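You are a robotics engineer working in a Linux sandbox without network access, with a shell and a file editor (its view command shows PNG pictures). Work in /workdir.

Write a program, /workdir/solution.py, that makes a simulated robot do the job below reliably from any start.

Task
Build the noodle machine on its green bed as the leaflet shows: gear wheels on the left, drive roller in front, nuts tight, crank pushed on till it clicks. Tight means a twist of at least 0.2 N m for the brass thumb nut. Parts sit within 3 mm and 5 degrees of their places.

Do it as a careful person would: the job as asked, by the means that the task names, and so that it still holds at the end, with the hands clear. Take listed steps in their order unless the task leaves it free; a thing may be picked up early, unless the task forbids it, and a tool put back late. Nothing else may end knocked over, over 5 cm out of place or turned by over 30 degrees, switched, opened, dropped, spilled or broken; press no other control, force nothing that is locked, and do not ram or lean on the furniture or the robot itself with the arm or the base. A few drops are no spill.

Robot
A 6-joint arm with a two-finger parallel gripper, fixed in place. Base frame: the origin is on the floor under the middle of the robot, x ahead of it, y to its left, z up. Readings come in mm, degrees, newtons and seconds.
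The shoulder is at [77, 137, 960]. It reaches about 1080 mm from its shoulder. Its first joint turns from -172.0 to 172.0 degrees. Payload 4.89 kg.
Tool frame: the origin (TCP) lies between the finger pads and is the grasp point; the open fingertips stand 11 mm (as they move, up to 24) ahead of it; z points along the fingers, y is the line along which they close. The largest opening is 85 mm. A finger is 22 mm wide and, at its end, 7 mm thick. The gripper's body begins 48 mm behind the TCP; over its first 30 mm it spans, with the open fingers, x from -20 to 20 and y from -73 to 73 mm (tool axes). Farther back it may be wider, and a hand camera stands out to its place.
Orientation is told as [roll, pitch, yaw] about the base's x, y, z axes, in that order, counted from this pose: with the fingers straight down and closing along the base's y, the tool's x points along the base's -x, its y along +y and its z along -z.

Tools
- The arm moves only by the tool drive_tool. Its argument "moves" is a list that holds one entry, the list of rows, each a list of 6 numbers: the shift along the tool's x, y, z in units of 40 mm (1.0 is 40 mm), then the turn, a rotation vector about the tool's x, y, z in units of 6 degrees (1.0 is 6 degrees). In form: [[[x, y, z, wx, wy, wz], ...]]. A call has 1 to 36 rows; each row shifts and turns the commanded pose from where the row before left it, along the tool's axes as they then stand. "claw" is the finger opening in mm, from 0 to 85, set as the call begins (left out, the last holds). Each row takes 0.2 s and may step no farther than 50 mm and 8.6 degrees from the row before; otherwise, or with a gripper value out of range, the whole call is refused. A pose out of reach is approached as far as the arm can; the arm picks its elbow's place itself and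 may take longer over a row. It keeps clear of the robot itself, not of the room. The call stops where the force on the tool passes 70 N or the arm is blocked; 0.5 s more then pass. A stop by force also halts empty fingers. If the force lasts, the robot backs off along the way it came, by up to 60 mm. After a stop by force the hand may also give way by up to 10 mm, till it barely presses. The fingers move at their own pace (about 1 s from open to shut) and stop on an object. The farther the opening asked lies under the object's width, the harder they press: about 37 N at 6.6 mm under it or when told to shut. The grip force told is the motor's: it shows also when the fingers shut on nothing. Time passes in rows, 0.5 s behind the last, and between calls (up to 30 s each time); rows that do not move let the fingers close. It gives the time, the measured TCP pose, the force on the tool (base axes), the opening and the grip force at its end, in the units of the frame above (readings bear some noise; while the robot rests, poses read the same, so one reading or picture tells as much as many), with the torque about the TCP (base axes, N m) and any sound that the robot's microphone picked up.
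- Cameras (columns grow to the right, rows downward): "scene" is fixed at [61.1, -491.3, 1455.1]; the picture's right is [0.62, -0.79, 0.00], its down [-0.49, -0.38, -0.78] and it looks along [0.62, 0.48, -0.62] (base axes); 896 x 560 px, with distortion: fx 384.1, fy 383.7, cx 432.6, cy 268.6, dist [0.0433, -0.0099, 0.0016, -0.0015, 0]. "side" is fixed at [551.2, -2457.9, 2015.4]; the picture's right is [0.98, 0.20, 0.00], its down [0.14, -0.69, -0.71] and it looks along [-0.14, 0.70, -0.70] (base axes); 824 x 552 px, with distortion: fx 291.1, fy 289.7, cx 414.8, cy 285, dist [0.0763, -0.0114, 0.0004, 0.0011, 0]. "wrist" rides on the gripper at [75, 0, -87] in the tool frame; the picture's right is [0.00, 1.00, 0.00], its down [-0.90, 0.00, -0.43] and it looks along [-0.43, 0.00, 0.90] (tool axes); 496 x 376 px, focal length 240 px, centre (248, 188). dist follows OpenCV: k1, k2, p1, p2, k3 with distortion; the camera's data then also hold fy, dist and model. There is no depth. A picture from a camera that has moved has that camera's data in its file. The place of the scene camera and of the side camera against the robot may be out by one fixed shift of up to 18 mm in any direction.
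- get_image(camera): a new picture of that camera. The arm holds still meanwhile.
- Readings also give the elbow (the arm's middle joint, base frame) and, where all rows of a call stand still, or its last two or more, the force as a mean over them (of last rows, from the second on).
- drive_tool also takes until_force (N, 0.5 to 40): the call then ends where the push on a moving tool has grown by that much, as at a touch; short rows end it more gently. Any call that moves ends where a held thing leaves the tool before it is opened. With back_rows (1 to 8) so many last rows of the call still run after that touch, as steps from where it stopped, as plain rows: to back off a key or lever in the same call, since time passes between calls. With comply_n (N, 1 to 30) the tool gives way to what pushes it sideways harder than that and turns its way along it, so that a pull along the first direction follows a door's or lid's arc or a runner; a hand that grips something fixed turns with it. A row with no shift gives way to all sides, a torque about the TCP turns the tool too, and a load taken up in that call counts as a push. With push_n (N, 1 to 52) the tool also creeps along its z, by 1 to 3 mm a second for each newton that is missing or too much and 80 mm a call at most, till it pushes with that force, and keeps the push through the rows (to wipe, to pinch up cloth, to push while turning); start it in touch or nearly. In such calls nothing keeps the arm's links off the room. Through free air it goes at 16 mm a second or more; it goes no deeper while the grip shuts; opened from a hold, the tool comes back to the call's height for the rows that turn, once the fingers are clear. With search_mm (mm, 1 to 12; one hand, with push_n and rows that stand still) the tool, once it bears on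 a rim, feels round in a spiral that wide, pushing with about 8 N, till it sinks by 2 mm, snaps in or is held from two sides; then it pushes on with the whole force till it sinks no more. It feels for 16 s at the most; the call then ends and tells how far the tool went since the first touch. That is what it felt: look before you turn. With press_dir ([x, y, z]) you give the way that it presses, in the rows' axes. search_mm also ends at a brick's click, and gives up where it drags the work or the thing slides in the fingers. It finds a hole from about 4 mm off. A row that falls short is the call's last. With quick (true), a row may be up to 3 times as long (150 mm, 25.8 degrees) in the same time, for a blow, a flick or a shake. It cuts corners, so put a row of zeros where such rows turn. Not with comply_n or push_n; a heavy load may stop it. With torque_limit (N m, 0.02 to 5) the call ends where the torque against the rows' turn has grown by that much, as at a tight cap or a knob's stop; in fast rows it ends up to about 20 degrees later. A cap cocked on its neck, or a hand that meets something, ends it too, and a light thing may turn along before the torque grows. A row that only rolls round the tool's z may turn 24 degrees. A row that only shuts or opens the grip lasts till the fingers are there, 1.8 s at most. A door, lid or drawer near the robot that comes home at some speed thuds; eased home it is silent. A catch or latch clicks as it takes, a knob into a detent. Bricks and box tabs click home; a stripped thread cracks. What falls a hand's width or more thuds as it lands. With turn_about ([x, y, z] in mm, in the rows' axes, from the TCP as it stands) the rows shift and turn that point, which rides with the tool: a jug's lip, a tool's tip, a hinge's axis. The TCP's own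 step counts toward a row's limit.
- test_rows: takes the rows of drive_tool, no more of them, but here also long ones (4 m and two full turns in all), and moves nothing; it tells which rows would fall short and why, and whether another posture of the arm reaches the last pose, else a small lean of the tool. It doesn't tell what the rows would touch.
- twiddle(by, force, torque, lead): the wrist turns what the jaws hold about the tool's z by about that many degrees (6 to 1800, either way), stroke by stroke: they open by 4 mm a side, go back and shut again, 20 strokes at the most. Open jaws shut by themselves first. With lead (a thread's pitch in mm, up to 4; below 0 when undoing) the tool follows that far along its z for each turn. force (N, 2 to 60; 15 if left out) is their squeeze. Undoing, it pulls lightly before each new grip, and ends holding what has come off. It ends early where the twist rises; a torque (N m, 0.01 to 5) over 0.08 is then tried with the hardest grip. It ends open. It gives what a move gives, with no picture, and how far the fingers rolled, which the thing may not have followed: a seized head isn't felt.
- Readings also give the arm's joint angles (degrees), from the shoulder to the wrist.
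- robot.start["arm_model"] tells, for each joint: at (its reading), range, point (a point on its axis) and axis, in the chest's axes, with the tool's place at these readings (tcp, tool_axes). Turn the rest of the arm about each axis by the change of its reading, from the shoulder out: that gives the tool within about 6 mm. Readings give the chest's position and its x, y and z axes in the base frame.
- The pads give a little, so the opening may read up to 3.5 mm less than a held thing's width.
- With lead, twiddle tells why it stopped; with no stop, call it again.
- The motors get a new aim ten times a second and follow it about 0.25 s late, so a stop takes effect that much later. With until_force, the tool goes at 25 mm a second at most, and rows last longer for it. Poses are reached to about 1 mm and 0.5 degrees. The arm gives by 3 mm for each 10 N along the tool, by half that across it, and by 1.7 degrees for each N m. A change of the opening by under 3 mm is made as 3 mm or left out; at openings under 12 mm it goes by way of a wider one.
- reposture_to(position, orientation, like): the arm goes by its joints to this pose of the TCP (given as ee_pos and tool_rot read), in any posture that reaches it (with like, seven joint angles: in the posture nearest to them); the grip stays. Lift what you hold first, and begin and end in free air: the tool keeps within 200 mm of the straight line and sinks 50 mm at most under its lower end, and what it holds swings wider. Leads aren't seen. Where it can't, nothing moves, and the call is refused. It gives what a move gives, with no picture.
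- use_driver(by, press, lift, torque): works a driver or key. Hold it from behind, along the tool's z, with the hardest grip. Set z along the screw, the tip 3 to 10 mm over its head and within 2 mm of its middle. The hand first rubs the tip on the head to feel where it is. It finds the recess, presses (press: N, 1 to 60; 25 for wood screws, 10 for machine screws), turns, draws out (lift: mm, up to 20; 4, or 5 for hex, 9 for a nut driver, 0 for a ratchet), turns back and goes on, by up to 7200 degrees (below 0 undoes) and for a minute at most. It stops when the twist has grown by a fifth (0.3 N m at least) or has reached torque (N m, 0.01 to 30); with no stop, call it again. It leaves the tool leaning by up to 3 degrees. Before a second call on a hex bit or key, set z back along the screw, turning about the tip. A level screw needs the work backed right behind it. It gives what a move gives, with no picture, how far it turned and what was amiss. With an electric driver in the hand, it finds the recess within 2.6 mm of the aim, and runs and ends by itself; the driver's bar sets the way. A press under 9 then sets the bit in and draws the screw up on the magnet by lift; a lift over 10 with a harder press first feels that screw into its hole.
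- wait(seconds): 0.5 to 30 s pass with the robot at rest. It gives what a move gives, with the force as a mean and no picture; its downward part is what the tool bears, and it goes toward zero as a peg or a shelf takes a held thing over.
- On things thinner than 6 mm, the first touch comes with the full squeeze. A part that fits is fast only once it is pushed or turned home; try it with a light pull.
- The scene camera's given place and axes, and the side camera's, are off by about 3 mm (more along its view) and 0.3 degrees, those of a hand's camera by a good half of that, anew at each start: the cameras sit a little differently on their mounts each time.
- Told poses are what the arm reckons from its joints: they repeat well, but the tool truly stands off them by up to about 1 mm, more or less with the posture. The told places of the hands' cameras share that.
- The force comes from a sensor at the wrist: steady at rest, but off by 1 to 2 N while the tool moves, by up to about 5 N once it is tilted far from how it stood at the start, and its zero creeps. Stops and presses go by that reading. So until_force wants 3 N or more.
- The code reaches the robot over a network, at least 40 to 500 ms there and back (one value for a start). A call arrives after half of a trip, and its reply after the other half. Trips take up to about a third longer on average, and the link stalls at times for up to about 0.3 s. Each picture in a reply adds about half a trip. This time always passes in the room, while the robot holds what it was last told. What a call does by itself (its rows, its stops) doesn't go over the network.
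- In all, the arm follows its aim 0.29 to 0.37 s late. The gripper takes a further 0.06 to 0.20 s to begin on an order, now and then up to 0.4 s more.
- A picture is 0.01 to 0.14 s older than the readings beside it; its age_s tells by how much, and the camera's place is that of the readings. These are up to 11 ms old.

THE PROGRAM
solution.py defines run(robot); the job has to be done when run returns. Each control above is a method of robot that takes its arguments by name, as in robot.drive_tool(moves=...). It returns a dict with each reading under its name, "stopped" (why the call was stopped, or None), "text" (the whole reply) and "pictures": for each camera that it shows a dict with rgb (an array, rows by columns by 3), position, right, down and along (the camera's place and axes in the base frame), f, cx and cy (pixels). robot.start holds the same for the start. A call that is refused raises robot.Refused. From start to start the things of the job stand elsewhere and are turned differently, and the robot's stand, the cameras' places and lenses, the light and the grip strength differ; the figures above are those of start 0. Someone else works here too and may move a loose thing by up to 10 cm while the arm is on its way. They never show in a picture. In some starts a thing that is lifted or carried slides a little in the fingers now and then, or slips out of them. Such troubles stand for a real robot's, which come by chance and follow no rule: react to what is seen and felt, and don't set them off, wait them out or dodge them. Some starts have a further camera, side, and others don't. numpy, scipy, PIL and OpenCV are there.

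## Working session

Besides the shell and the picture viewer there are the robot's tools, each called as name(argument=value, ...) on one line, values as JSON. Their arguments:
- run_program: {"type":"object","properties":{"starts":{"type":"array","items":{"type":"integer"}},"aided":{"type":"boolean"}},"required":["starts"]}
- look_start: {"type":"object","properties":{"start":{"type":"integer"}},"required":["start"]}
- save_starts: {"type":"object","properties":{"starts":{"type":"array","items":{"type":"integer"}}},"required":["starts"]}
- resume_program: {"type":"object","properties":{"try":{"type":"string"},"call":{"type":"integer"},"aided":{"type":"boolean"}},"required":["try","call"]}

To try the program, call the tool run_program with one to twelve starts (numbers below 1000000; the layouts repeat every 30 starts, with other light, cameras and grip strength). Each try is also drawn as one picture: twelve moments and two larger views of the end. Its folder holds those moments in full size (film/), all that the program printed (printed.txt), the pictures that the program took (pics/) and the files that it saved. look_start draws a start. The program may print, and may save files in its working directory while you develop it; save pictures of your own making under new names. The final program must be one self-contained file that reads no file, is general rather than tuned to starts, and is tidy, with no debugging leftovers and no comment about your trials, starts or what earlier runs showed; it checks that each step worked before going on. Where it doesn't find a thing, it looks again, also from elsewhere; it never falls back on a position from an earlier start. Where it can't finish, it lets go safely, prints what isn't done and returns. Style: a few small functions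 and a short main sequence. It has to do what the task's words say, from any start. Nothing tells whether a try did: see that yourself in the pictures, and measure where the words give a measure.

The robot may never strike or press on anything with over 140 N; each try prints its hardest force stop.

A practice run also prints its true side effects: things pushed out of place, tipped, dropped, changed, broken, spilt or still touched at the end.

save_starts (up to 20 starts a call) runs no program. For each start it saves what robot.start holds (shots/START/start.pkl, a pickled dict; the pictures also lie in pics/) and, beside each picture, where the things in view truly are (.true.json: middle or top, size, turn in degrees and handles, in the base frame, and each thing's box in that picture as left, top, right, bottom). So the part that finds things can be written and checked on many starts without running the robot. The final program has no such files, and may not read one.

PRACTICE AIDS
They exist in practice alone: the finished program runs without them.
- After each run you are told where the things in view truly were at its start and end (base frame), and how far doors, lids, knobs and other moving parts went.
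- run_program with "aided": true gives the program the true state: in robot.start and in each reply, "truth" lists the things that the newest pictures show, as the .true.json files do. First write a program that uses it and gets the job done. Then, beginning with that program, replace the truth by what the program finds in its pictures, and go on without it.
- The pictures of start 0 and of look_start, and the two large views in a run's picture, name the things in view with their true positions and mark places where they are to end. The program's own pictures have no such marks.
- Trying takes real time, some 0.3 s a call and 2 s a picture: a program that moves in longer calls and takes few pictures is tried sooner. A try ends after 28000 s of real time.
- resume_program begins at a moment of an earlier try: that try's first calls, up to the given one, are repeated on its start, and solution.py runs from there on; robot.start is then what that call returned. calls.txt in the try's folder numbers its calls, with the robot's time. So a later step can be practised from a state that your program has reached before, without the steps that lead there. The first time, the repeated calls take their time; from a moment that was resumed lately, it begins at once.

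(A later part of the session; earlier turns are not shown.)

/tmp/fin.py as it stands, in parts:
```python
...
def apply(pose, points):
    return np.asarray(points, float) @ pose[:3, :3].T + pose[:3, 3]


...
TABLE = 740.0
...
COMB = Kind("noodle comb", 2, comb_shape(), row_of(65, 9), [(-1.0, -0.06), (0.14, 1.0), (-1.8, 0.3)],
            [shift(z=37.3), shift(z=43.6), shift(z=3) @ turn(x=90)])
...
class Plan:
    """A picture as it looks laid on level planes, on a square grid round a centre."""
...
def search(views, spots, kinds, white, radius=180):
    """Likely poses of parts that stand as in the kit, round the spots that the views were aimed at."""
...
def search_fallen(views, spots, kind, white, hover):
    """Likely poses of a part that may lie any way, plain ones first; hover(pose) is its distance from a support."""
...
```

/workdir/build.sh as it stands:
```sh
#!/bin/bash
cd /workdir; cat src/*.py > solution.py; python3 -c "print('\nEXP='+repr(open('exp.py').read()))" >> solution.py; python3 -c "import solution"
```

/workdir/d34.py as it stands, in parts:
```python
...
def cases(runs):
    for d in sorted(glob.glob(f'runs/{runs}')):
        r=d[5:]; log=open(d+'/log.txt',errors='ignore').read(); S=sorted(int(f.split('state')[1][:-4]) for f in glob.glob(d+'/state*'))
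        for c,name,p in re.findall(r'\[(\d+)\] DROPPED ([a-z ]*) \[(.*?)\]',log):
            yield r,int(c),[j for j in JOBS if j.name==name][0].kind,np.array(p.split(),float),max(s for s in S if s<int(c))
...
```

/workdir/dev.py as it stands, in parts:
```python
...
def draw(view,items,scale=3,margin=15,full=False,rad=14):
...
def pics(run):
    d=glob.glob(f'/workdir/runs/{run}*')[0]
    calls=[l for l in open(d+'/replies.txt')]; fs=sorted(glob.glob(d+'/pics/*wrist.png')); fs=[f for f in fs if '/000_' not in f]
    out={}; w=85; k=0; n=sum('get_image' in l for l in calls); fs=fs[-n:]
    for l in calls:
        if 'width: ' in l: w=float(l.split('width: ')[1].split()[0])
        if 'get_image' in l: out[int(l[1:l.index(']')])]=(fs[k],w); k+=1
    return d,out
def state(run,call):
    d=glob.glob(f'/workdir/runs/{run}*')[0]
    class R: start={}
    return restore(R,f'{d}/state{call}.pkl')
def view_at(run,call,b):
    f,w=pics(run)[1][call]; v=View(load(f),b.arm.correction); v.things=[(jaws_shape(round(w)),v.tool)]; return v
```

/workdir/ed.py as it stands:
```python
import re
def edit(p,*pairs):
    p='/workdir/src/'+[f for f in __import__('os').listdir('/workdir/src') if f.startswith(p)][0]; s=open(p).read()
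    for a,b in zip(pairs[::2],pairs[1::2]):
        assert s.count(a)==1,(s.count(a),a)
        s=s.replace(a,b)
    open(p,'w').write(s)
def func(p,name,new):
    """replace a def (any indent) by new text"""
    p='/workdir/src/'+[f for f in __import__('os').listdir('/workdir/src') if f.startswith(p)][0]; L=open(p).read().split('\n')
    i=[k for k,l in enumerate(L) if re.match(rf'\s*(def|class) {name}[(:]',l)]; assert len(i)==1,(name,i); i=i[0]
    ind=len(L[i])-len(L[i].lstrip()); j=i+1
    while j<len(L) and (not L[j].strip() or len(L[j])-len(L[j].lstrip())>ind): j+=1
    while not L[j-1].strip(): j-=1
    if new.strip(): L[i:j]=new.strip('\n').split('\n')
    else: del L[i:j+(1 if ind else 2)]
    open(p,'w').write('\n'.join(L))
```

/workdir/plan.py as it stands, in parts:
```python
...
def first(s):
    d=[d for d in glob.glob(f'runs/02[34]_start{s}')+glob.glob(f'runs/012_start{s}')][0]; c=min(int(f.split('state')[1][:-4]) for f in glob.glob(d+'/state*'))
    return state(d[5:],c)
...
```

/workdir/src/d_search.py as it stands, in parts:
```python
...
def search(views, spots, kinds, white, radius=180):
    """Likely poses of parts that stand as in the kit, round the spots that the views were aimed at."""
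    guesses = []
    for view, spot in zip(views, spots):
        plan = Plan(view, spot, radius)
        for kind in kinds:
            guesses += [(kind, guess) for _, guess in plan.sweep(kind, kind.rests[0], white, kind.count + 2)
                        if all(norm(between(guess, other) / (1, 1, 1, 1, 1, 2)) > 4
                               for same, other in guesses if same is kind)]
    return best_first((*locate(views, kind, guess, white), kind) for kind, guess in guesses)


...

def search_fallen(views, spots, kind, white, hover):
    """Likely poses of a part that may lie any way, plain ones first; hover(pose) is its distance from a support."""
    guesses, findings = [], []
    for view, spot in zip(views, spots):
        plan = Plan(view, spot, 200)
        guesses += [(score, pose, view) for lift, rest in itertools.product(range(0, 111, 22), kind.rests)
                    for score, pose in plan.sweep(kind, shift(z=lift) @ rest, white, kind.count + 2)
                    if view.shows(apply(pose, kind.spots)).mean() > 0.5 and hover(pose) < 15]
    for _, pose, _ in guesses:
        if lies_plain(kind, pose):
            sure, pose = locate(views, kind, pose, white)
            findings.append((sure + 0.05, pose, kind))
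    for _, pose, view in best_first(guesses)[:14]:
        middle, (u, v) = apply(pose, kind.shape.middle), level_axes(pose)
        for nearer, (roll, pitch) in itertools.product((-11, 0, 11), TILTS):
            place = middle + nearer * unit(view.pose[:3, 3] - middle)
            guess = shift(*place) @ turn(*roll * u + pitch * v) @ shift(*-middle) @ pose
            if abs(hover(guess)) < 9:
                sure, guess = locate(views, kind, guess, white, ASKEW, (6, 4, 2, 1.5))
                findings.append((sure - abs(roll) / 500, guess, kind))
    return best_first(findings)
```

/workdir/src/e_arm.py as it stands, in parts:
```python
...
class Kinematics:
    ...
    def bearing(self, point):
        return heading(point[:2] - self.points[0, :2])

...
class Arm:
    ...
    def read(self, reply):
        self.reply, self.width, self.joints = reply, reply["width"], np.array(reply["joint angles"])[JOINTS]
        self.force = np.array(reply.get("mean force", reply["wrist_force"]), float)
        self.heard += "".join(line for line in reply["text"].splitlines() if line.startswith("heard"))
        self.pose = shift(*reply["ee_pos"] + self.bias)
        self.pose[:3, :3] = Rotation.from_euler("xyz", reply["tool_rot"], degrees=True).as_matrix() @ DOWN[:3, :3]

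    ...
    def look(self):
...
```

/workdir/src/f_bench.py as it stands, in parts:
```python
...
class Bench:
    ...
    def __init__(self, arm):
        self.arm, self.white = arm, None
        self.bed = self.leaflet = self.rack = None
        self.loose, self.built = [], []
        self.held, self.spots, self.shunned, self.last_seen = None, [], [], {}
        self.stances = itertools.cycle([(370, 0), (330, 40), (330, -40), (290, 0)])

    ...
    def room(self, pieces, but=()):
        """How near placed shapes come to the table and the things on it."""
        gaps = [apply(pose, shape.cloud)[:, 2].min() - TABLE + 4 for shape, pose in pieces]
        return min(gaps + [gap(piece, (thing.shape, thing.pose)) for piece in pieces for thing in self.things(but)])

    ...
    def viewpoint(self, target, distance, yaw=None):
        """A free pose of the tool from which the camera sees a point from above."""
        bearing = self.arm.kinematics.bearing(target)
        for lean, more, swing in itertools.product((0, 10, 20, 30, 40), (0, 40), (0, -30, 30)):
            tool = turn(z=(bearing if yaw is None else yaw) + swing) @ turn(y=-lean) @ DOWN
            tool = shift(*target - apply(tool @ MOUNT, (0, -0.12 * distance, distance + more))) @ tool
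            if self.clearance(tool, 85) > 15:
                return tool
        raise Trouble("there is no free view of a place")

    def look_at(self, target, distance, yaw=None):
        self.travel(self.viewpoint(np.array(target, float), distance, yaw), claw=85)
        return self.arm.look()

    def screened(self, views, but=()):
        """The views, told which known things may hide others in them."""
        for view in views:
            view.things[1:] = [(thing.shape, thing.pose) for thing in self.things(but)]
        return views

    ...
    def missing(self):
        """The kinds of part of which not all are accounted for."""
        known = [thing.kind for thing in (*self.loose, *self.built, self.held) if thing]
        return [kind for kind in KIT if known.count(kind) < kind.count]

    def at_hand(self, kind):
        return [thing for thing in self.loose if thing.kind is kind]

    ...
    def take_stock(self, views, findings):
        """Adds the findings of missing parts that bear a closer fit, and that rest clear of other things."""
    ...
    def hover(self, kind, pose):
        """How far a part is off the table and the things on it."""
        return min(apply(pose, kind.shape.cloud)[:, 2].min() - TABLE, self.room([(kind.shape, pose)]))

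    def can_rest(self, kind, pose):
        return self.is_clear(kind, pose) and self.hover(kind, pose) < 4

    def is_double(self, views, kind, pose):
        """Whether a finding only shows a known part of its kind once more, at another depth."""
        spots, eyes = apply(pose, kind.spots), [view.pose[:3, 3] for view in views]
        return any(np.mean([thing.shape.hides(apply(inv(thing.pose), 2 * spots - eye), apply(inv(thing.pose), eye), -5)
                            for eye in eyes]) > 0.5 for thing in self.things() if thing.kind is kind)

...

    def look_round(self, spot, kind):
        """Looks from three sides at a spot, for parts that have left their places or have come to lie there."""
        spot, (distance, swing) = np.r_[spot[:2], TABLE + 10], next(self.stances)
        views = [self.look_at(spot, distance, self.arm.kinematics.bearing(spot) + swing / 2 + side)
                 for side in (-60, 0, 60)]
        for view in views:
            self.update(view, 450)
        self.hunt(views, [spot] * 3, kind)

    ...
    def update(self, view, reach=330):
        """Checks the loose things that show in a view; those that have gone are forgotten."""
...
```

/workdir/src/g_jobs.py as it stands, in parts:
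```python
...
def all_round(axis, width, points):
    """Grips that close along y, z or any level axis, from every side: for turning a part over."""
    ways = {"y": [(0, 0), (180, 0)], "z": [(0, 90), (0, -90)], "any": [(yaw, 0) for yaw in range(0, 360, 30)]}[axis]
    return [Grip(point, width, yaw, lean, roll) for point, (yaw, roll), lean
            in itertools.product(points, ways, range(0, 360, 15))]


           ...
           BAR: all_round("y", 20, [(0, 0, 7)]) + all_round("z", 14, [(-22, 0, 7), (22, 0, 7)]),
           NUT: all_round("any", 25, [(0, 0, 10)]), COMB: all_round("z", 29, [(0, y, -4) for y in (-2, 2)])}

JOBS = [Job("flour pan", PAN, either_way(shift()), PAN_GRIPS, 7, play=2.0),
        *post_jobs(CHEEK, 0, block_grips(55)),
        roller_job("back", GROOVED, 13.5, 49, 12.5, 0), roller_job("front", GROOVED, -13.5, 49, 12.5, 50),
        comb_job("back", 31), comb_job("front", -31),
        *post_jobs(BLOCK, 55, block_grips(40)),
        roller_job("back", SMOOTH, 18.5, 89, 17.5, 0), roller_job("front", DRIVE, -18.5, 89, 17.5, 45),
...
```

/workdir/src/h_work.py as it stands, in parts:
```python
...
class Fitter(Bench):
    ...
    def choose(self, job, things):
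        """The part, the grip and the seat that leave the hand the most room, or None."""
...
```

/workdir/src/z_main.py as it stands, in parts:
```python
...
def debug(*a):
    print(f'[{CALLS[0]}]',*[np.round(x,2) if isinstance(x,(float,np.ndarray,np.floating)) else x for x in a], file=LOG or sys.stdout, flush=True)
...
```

View /workdir/v/a.png

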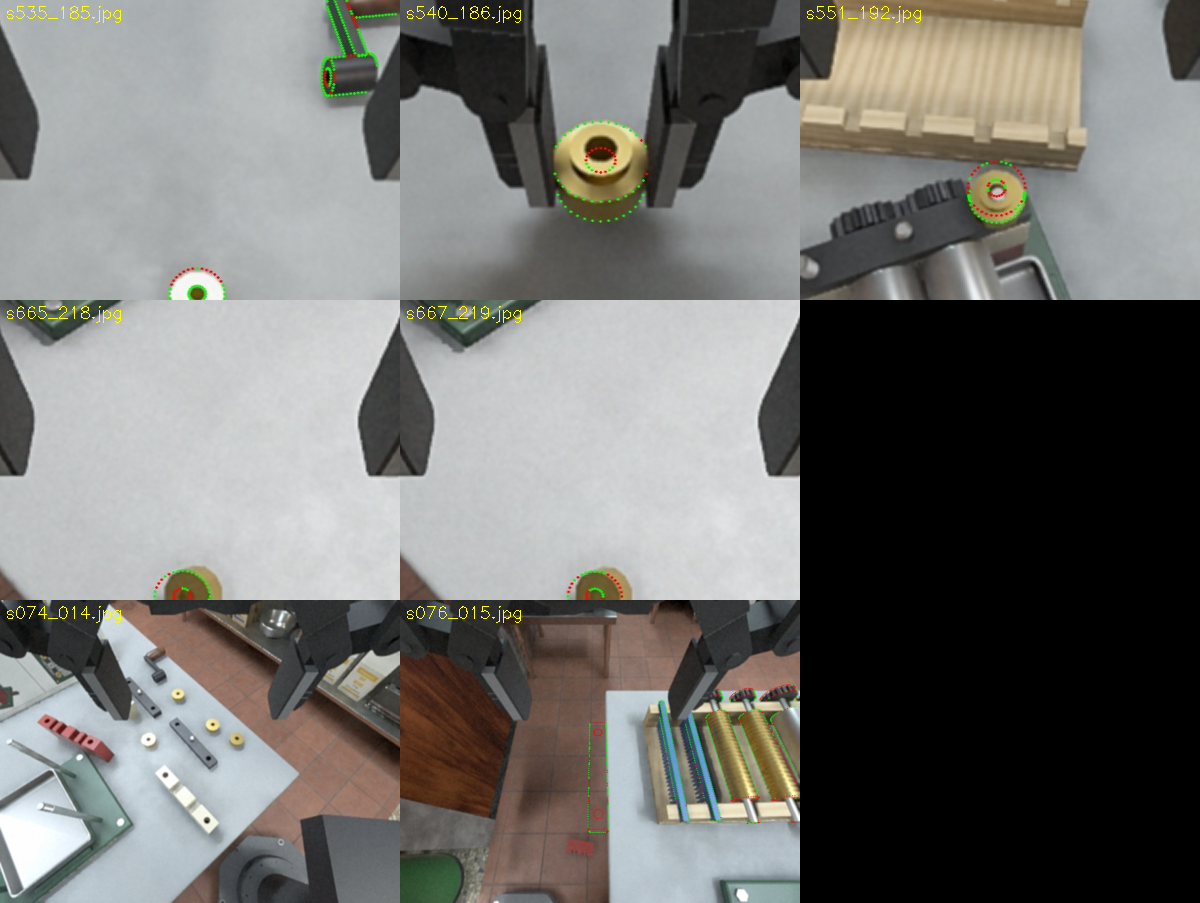

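```bash
cd /workdir && cat > e6.py <<'E'
from ed import *
func('f_','hunt','''
    def fallen(self, views, spots, kind, radius):
        """Findings of a part that may lie any way, the likeliest first."""
        findings = search_fallen(self.screened(views), spots, kind, self.white, radius,
                                 lambda pose: self.hover(kind, pose))
        return [(sure, pose, kind) for sure, pose in findings
                if sure > 0.3 * kind.clarity and self.can_rest(kind, pose) and not self.is_double(views, kind, pose)]

    def hunt(self, views, spots, kind):
        """Looks in the views for missing parts; those of a kind may have fallen, so they get a closer look."""
        others = [other for other in self.missing() if other is not kind]
        self.take_stock(views, search(self.screened(views), spots, others, self.white))
        looked = []
        for sure, pose, _ in self.fallen(views, spots, kind, 200) if kind in self.missing() else ():
            middle = apply(pose, kind.shape.middle)
            if len(looked) < 2 and kind in self.missing() and all(norm(middle - spot) > 45 for spot in looked + self.vain):
                debug("closer", kind.name, sure, middle, pose[2, :3])
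                looked.append(middle)
                close = self.look_from_sides(middle, 150 + 1.2 * kind.shape.radius)
                self.take_stock(close, self.fallen(close, [middle] * 3, kind, 40)[:5])
        self.vain = looked + self.vain[:3] if kind in self.missing() else []
''')
func('f_','look_round','''
    def look_from_sides(self, spot, distance, swing=0):
        return [self.look_at(spot, distance, self.arm.kinematics.bearing(spot) + swing + side) for side in (-60, 0, 60)]

    def look_round(self, spot, kind):
        """Looks round a spot for parts that have left their places or have come to lie there."""
        spot, (distance, swing) = np.r_[spot[:2], TABLE + 10], next(self.stances)
        views = self.look_from_sides(spot, distance, swing / 2)
        for view in views:
            self.update(view, 450)
        self.hunt(views, [spot] * 3, kind)
''')
edit('f_','self.held, self.spots, self.shunned, self.last_seen = None, [], [], {}','self.held, self.last_seen = None, {}\n        self.spots, self.shunned, self.vain = [], [], []',
'for lean, more, swing in itertools.product((0, 10, 20, 30, 40), (0, 40), (0, -30, 30)):','for far, lean, more, swing in itertools.product((0, 80), (0, 10, 20, 30, 40), (0, 40), (0, -30, 30)):',
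'(0, -0.12 * distance, distance + more)','(0, -0.12 * distance, distance + far + more)')
edit('d_','def search_fallen(views, spots, kind, white, hover):','def search_fallen(views, spots, kind, white, radius, hover):','plan = Plan(view, spot, 200)','plan = Plan(view, spot, radius)',
'findings.append((sure + 0.05, pose, kind))','findings.append((sure + 0.05, pose))','findings.append((sure - abs(roll) / 500, guess, kind))','findings.append((sure - abs(roll) / 500, guess))')
edit('g_','all_round("z", 29, [(0, y, -4) for y in (-2, 2)])}','all_round("z", 29, [(x, y, -4) for x in (0, -38, 38) for y in (-2, 2)])}',
'NUT: all_round("any", 25, [(0, 0, 10)]), COMB:','NUT: all_round("any", 25, [(0, 0, 10)]),\n           COMB:')
E
python3 e6.py && ./build.sh && grep -a "DROPPED\|found\|turn over\|TROUBLE" runs/029_start77/log.txt | head -12 | cut -c1-130; grep -a "DROPPED\|found\|turn over\|TROUBLE\|=====" runs/029_start75/log.txt | tail -n +20 | head -14 | cut -c1-130; ls runs/029_start77 | grep "^s09"; ls runs/029_start75 | grep "^s09\|^s11\|^s12"| tr '\n' ' '
```

```text
[24] found top bar 0.86 [502.58 -29.72 739.57] 89.89 [-0. -0.  1.]
[24] found flour pan 0.88 [ 736.39 -222.9   739.8 ] 131.0 [-0.  0.  1.]
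[24] found brass thumb nut 0.87 [ 278.64 -276.26  740.03] -0.0 [ 0. -0.  1.]
[24] found dough hopper 0.83 [ 987.95 -146.72  739.91] 3.44 [-0. -0.  1.]
[24] found brass thumb nut 0.83 [ 370.13 -390.42  739.69] 0.0 [ 0. -0.  1.]
[24] found crank 0.82 [ 551.79 -507.09  750.45] -140.23 [ 0. -0.  1.]
[24] found bearing block 0.82 [ 412.25 -294.99  739.54] 86.97 [-0. -0.  1.]
[24] found brass thumb nut 0.82 [ 313.48 -316.87  739.88] 0.0 [0. 0. 1.]
[24] found bearing block 0.8 [ 545.38 -364.77  739.37] 150.99 [-0.  0.  1.]
[24] found side cheek 0.8 [ 598.67 -326.92  739.33] 141.69 [-0. -0.  1.]
[24] found top bar 0.79 [ 333.85 -204.39  740.03] 53.92 [0. 0. 1.]
[24] found side cheek 0.79 [ 474.45 -213.23  739.76] 129.51 [-0. -0.  1.]
[107] found grooved roller 0.3 [ 782.11 -123.77  752.6 ] 49.34 [ 0.02 -0.    1.  ]
[107] found grooved roller 0.4 [ 781.65 -124.48  753.38] 49.77 [0. 0. 1.]
[124] ===== front grooved roller
[131] TROUBLE front grooved roller the fingers did not close on the grooved roller [ 782.08 -124.15  812.51] 34.8
[137] found grooved roller 0.28 [ 811.95 -139.36  780.09] 50.09 [-0.  0.  1.]
[137] found grooved roller 0.51 [ 810.93 -157.34  753.62] -129.98 [0. 0. 1.]
[137] turn over grooved roller [ 810.93 -157.34  753.62] [0. 0. 1.] None
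[137] TROUBLE front grooved roller there is no free grip on the grooved roller [ 770.03 -137.87  939.51] 84.7
[143] found grooved roller 0.52 [ 806.65 -163.63  753.34] -129.96 [0.01 0.   1.  ]
[143] turn over grooved roller [ 806.65 -163.63  753.34] [0.01 0.   1.  ] None
[143] TROUBLE front grooved roller there is no free grip on the grooved roller [ 781.08 -189.84 1016.11] 84.7
[149] found grooved roller 0.51 [ 816.87 -150.79  753.59] 49.89 [0. 0. 1.]
[149] turn over grooved roller [ 816.87 -150.79  753.59] [0. 0. 1.] None
[149] TROUBLE front grooved roller there is no free grip on the grooved roller [ 794.81 -192.02  977.94] 84.7
s091_025.jpg
s091_026.jpg
s091_027.jpg
s093_025.jpg s093_026.jpg s093_027.jpg s114_030.jpg s116_031.jpg s116_032.jpg s124_033.jpg s124_034.jpg s126_035.jpg 
```

```bash
cd /workdir && python3 - <<'E'
from ed import *
func('f_','is_clear','''
    def is_clear(self, kind, pose):
        """Whether a part is clear of other things; the rack's shape has no slots, so at their height it is left out."""
        return self.room([(kind.shape, pose)], [self.rack] if pose[2, 3] > TABLE + 26 else []) > -3
''')
E
cat > d41.py <<'E'
from d34 import *
T=[]
for name,call in [a.split(':') for a in sys.argv[1:]]:
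    r,c,kind,p,s=[x for x in cases('029_start'+name) if x[1]==int(call)][0]
    b=state(r,s); d,P=pics(r); log=open(d+'/log.txt',errors='ignore').read()
    job=[j for j in JOBS if j.kind is kind][0]; b.loose.remove(b.choose(job,b.at_hand(kind))[0])
    ks=[k for k in sorted(P) if k>c and not re.search(rf'\[{k}\] inspect',log)][:3]; views=[view_at(r,k,b) for k in ks]
    F=b.fallen(views,[p]*3,kind,200); o=[]
    for sure,pose,_ in F:
        if all(norm(pose[:3,3]-q[:3,3])>20 for _,q in o): o.append((sure,pose))
    print(r,kind.name,[(round(float(s),2),q[:3,3].round(),q[2,:3].round(1)) for s,q in o[:3]])
    for v in views:
        im=draw(v,[(kind.shape,q) for s,q in o[:1]],scale=2,rad=12,full=True)[200:600,250:750]; T.append(cv2.resize(im,None,fx=.8,fy=.8,interpolation=cv2.INTER_AREA))
cv2.imwrite('v/a.png',np.vstack([np.hstack(T[k:k+3]) for k in range(0,len(T),3)]))
E
python3 d41.py 77:81 75:83 73:250 | sed 's/array//g'
```

```text
029_start77 grooved roller [(0.25, ([ 602., -130.,  805.]), ([-0.3,  0. ,  1. ]))]
029_start75 grooved roller [(0.3, ([ 681., -166.,  780.]), ([-0.,  0.,  1.])), (0.28, ([ 755., -130.,  780.]), ([-0., -0.,  1.]))]
029_start73 short smooth roller [(0.28, ([562., 526., 818.]), ([-0.1,  0. ,  1. ]))]
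```

View /workdir/v/a.png

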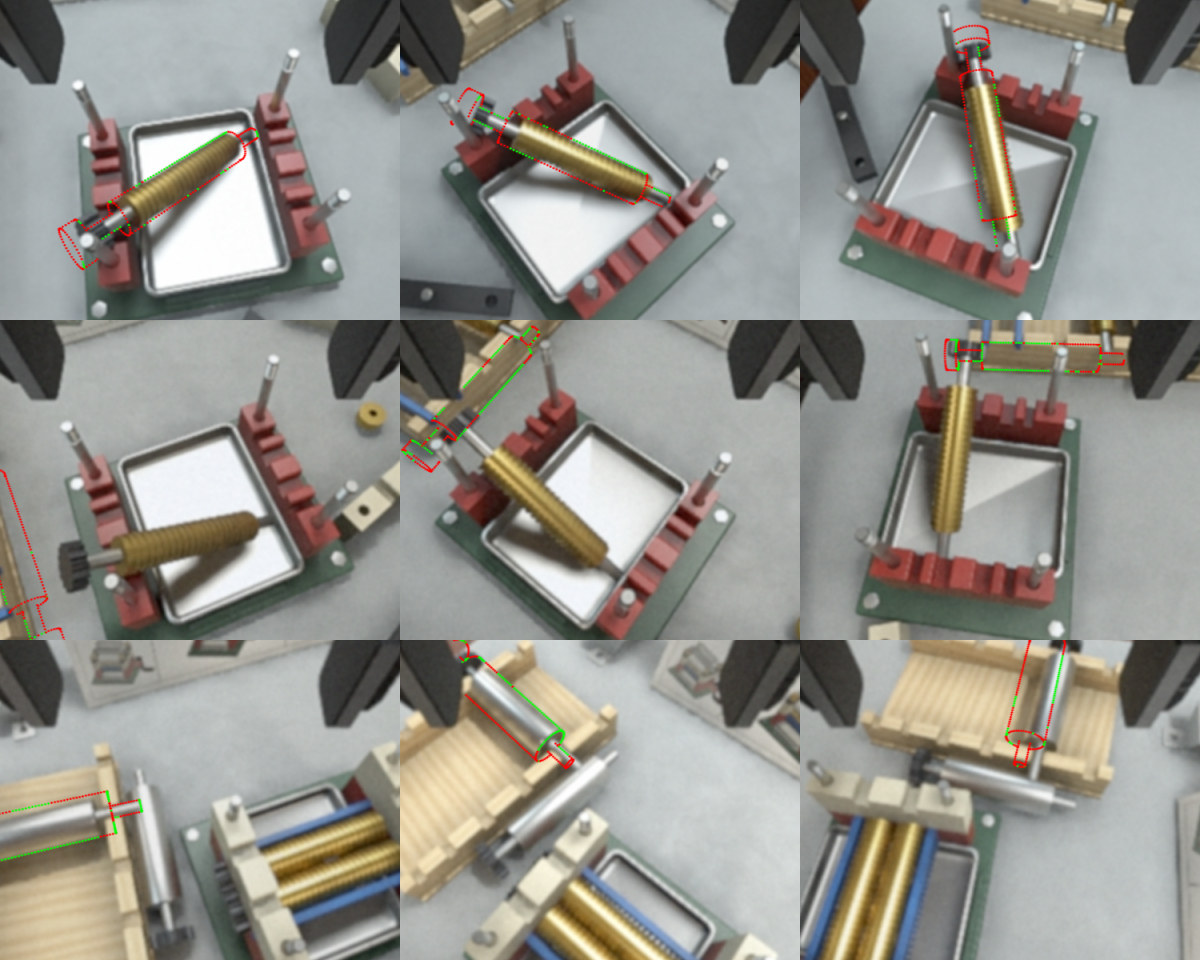

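```bash
cd /workdir && wc -l src/*.py && cat src/d_search.py
```

```text
   67 src/a_head.py
  118 src/b1_shape.py
  233 src/b2_parts.py
   99 src/c_view.py
  197 src/d_search.py
  173 src/e_arm.py
  308 src/f_bench.py
  127 src/g_jobs.py
  378 src/h_work.py
   47 src/z_main.py
 1747 total


# ---------------------------------------------------------------- finding things

CELL, BINS = 2.5, 12
UPRIGHT, ASKEW = (8, 8, 0.5, 0.01, 0.01, 6), (8, 8, 8, 8, 8, 8)
TILTS = [(0, 0), (0, 10), (0, -10), (0, 20), (0, -20), (18, 0), (-18, 0)]


class Thing:
    def __init__(self, kind, pose):
        self.kind, self.shape, self.pose = kind, kind.shape, pose


def table_colour(views):
    """The colour of the table's top: the most common grey in the pictures."""
    colours = np.vstack([view.rgb[:240:4, ::4].reshape(-1, 3) for view in views]).clip(min=0) + 4
    tint = np.log(colours[:, ::2] / colours[:, 1:2])
    return np.median(colours[(norm(tint, axis=1) < 0.2) & (colours[:, 1] > 70)], axis=0)


def likeness(colours, white, kind):
    """How well colours suit a kind of part, from 0 to 1."""
    logs = np.log((colours.clip(min=0) + 4) / white)
    traits = np.stack([logs[..., 0] - logs[..., 1], logs[..., 2] - logs[..., 1], logs.mean(axis=-1)], axis=-1)
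    beyond = np.maximum(kind.colour[0] - traits, traits - kind.colour[1]).clip(min=0) / (0.05, 0.05, 0.2)
    return np.exp(-(beyond ** 2).sum(axis=-1)).astype(np.float32)


class Plan:
    """A picture as it looks laid on level planes, on a square grid round a centre."""

    def __init__(self, view, centre, radius):
        self.view, self.levels = view, {}
        ticks = np.arange(-radius - 130, radius + 131, CELL)
        self.grid = np.stack(np.meshgrid(ticks + centre[0], ticks + centre[1]), axis=-1)
        self.rim = int(130 / CELL)

    def level(self, z):
        """The colours at height z, and for each direction how much they look like an edge."""
        z = 4 * round(z / 4)
        if z not in self.levels:
            pixels = self.view.project(np.dstack([self.grid, np.full(self.grid.shape[:2], z)]))
            colours = self.view.sample(pixels) * self.view.inside(pixels)[..., None]
            dx, dy = (cv2.Sobel(colours, cv2.CV_32F, *order) / 8 for order in ((1, 0), (0, 1)))
            xx, xy, yy = (dx * dx).mean(axis=2), (dx * dy).mean(axis=2), (dy * dy).mean(axis=2)
            edges = []
            for angle in np.arange(BINS) * np.pi / BINS:
                c, s = float(np.cos(angle)), float(np.sin(angle))
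                across = xx * s * s - 2 * xy * s * c + yy * c * c
                edge = across / (4 * (xx + yy) - 3 * across + 16)
                edge = (edge + cv2.dilate(edge, np.ones((3, 3)))) / 2
                edges.append(edge - 0.6 * cv2.blur(edge, (11, 11)))
            self.levels[z] = colours, edges
        return self.levels[z]

    def shifted(self, image, offset):
        x, y = np.rint(offset[:2] / CELL).astype(int).clip(-self.rim, self.rim) + self.rim
        size = len(image) - 2 * self.rim
        return image[y:y + size, x:x + size]

    def sweep(self, kind, rest, white, count):
        """The poses at which the top edges and the colour of a kind of part fit best, with their scores."""
        rest = shift(z=TABLE) @ rest
        points, tangents = top_edges(kind.shape, rest)
        spots = apply(rest, kind.spots)
        suits = likeness(self.level(spots[:, 2].mean())[0], white, kind)
        period = kind.period if rest[2, 2] > 0.9 else 360
        yaws = np.arange(0, period or 1, 400 / np.ptp(points[:, :2], axis=0).max())
        best = np.zeros(self.shifted(suits, np.zeros(2)).shape, np.float32)
        best_yaw = best.copy()
        for yaw in yaws:
            bins = np.rint((heading(tangents.T) + yaw) * BINS / 180).astype(int) % BINS
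            score = sum(self.shifted(self.level(p[2])[1][k], p) for p, k in zip(apply(turn(z=yaw), points), bins))
            score *= sum(self.shifted(suits, p) for p in apply(turn(z=yaw), spots)) / len(spots) / len(points)
            best_yaw[score > best] = yaw
            best = np.maximum(best, score)
        rows, columns = np.nonzero((best == cv2.dilate(best, np.ones((7, 7)))) & (best > 0.1))
        order = np.argsort(-best[rows, columns])[:count]
        return [(best[r, c], shift(*self.grid[r + self.rim, c + self.rim]) @ turn(z=best_yaw[r, c]) @ rest)
                for r, c in zip(rows[order], columns[order])]


def top_edges(shape, rest):
    """Some sixty points of the level edges that show from anywhere above a thing at rest."""
    back = inv(rest)
    points, tangents = shape.edges(apply(back, (0.1, 0.1, 1e5)), every=True)
    tangents = tangents @ rest[:3, :3].T
    keep = np.abs(tangents[:, 2]) < 0.5
    for i, j in CORNERS:
        keep &= ~shape.hides(points, apply(back, (2e4 * i, 2e4 * j, 1e5)), 1.0)
    every = np.flatnonzero(keep)[::max(1, keep.sum() // 60)]
    return apply(rest, points[every]), tangents[every]


def level(pose):
    """The pose at the same place with the base's axes."""
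    return shift(*pose[:3, 3])


def fit(views, things, sigmas=UPRIGHT, reaches=(4, 3, 2, 1.5), frame=None):
    """The move of a group of things that fits the pictures best, and how sure that is, from 0 to 1.

    The sigmas count along and about the axes of frame, else of the base, at the first thing.
    """
    frame = level(things[0].pose) if frame is None else frame
    local = [(thing.shape, inv(frame) @ thing.pose) for thing in things]
    step, share, count = settle(
        lambda step: [(view, shape, frame @ nudge(step) @ pose) for view in views for shape, pose in local],
        sigmas, reaches)
    enough = 0.3 * len(things[0].shape.edges(1e3 * EZ, every=True)[0])
    return frame @ nudge(step) @ inv(frame), share * min(1.0, count / enough)


def locate(views, kind, guess, white, sigmas=UPRIGHT, reaches=(4, 3, 2, 1.5)):
    """How sure it is, by edges and colour, that a part lies near a guess, and its pose."""
    views = [view for view in views if view.shows(apply(guess, kind.spots)).mean() > 0.3]
    views = sorted(views, key=lambda view: norm(view.pose[:3, 3] - guess[:3, 3]))[:4]
    if not views:
        return 0.0, guess
    move, sure = fit(views, [Thing(kind, guess)], sigmas, reaches)
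    spots = apply(move @ guess, kind.spots)
    colours = np.vstack([view.sample(view.project(spots)[None])[0][view.shows(spots)] for view in views])
    return sure * min(1.0, 1.4 * likeness(colours, white, kind).sum() / max(len(colours), 1)), move @ guess


def surest(findings):
    return max(findings, key=lambda finding: finding[0], default=(0.0, None))


def around(pose, size):
    """The pose and its four level neighbours."""
    return [pose @ shift(x * size, y * size) for x, y in ((0, 0), (1, 0), (-1, 0), (0, 1), (0, -1))]


def level_axes(pose):
    """The two axes of a pose that are nearest to level, laid level."""
    return [unit(pose[:3, axis] * (1, 1, 0)) for axis in sorted(np.argsort(np.abs(pose[2, :3]))[:2])]


def rivals(kind, pose):
    """Further poses to start a fit from: long edges slide along themselves, and a wall's foot passes for a rim."""
    (u, v), ticks = level_axes(pose), range(-20, 21, 5)
    return [shift(*a * u + b * v) @ pose for a in ticks for b in ticks if kind.shape.gleaming or not a * b]


def likeliest(attempt, guess, others):
    """The outcome of a fit from a guess, unless that is in doubt and one from another pose is clearly surer."""
    first = attempt(guess)
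    if first[0] > 0.72:
        return first
    second = surest(map(attempt, others))
    return second if second[0] > max(first[0] + 0.08, 0.42) else first


def best_first(findings):
    return sorted(findings, key=lambda finding: -finding[0])


def search(views, spots, kinds, white, radius=180):
    """Likely poses of parts that stand as in the kit, round the spots that the views were aimed at."""
    guesses = []
    for view, spot in zip(views, spots):
        plan = Plan(view, spot, radius)
        for kind in kinds:
            guesses += [(kind, guess) for _, guess in plan.sweep(kind, kind.rests[0], white, kind.count + 2)
                        if all(norm(between(guess, other) / (1, 1, 1, 1, 1, 2)) > 4
                               for same, other in guesses if same is kind)]
    return best_first((*locate(views, kind, guess, white), kind) for kind, guess in guesses)


def lies_plain(kind, pose):
    """Whether a part lies on the table in one of its rests."""
    return any(norm((pose[2] - way[2] - (0, 0, 0, TABLE)) / (1, 1, 1, 60)) < 0.03 for way in kind.ways)


def search_fallen(views, spots, kind, white, radius, hover):
    """Likely poses of a part that may lie any way, plain ones first; hover(pose) is its distance from a support."""
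    guesses, findings = [], []
    for view, spot in zip(views, spots):
        plan = Plan(view, spot, radius)
        guesses += [(score, pose, view) for lift, rest in itertools.product(range(0, 111, 22), kind.rests)
                    for score, pose in plan.sweep(kind, shift(z=lift) @ rest, white, kind.count + 2)
                    if view.shows(apply(pose, kind.spots)).mean() > 0.5 and hover(pose) < 15]
    for _, pose, _ in guesses:
        if lies_plain(kind, pose):
            sure, pose = locate(views, kind, pose, white)
            findings.append((sure + 0.05, pose))
    for _, pose, view in best_first(guesses)[:14]:
        middle, (u, v) = apply(pose, kind.shape.middle), level_axes(pose)
        for nearer, (roll, pitch) in itertools.product((-11, 0, 11), TILTS):
            place = middle + nearer * unit(view.pose[:3, 3] - middle)
            guess = shift(*place) @ turn(*roll * u + pitch * v) @ shift(*-middle) @ pose
            if abs(hover(guess)) < 9:
                sure, guess = locate(views, kind, guess, white, ASKEW, (6, 4, 2, 1.5))
                findings.append((sure - abs(roll) / 500, guess))
    return best_first(findings)
```

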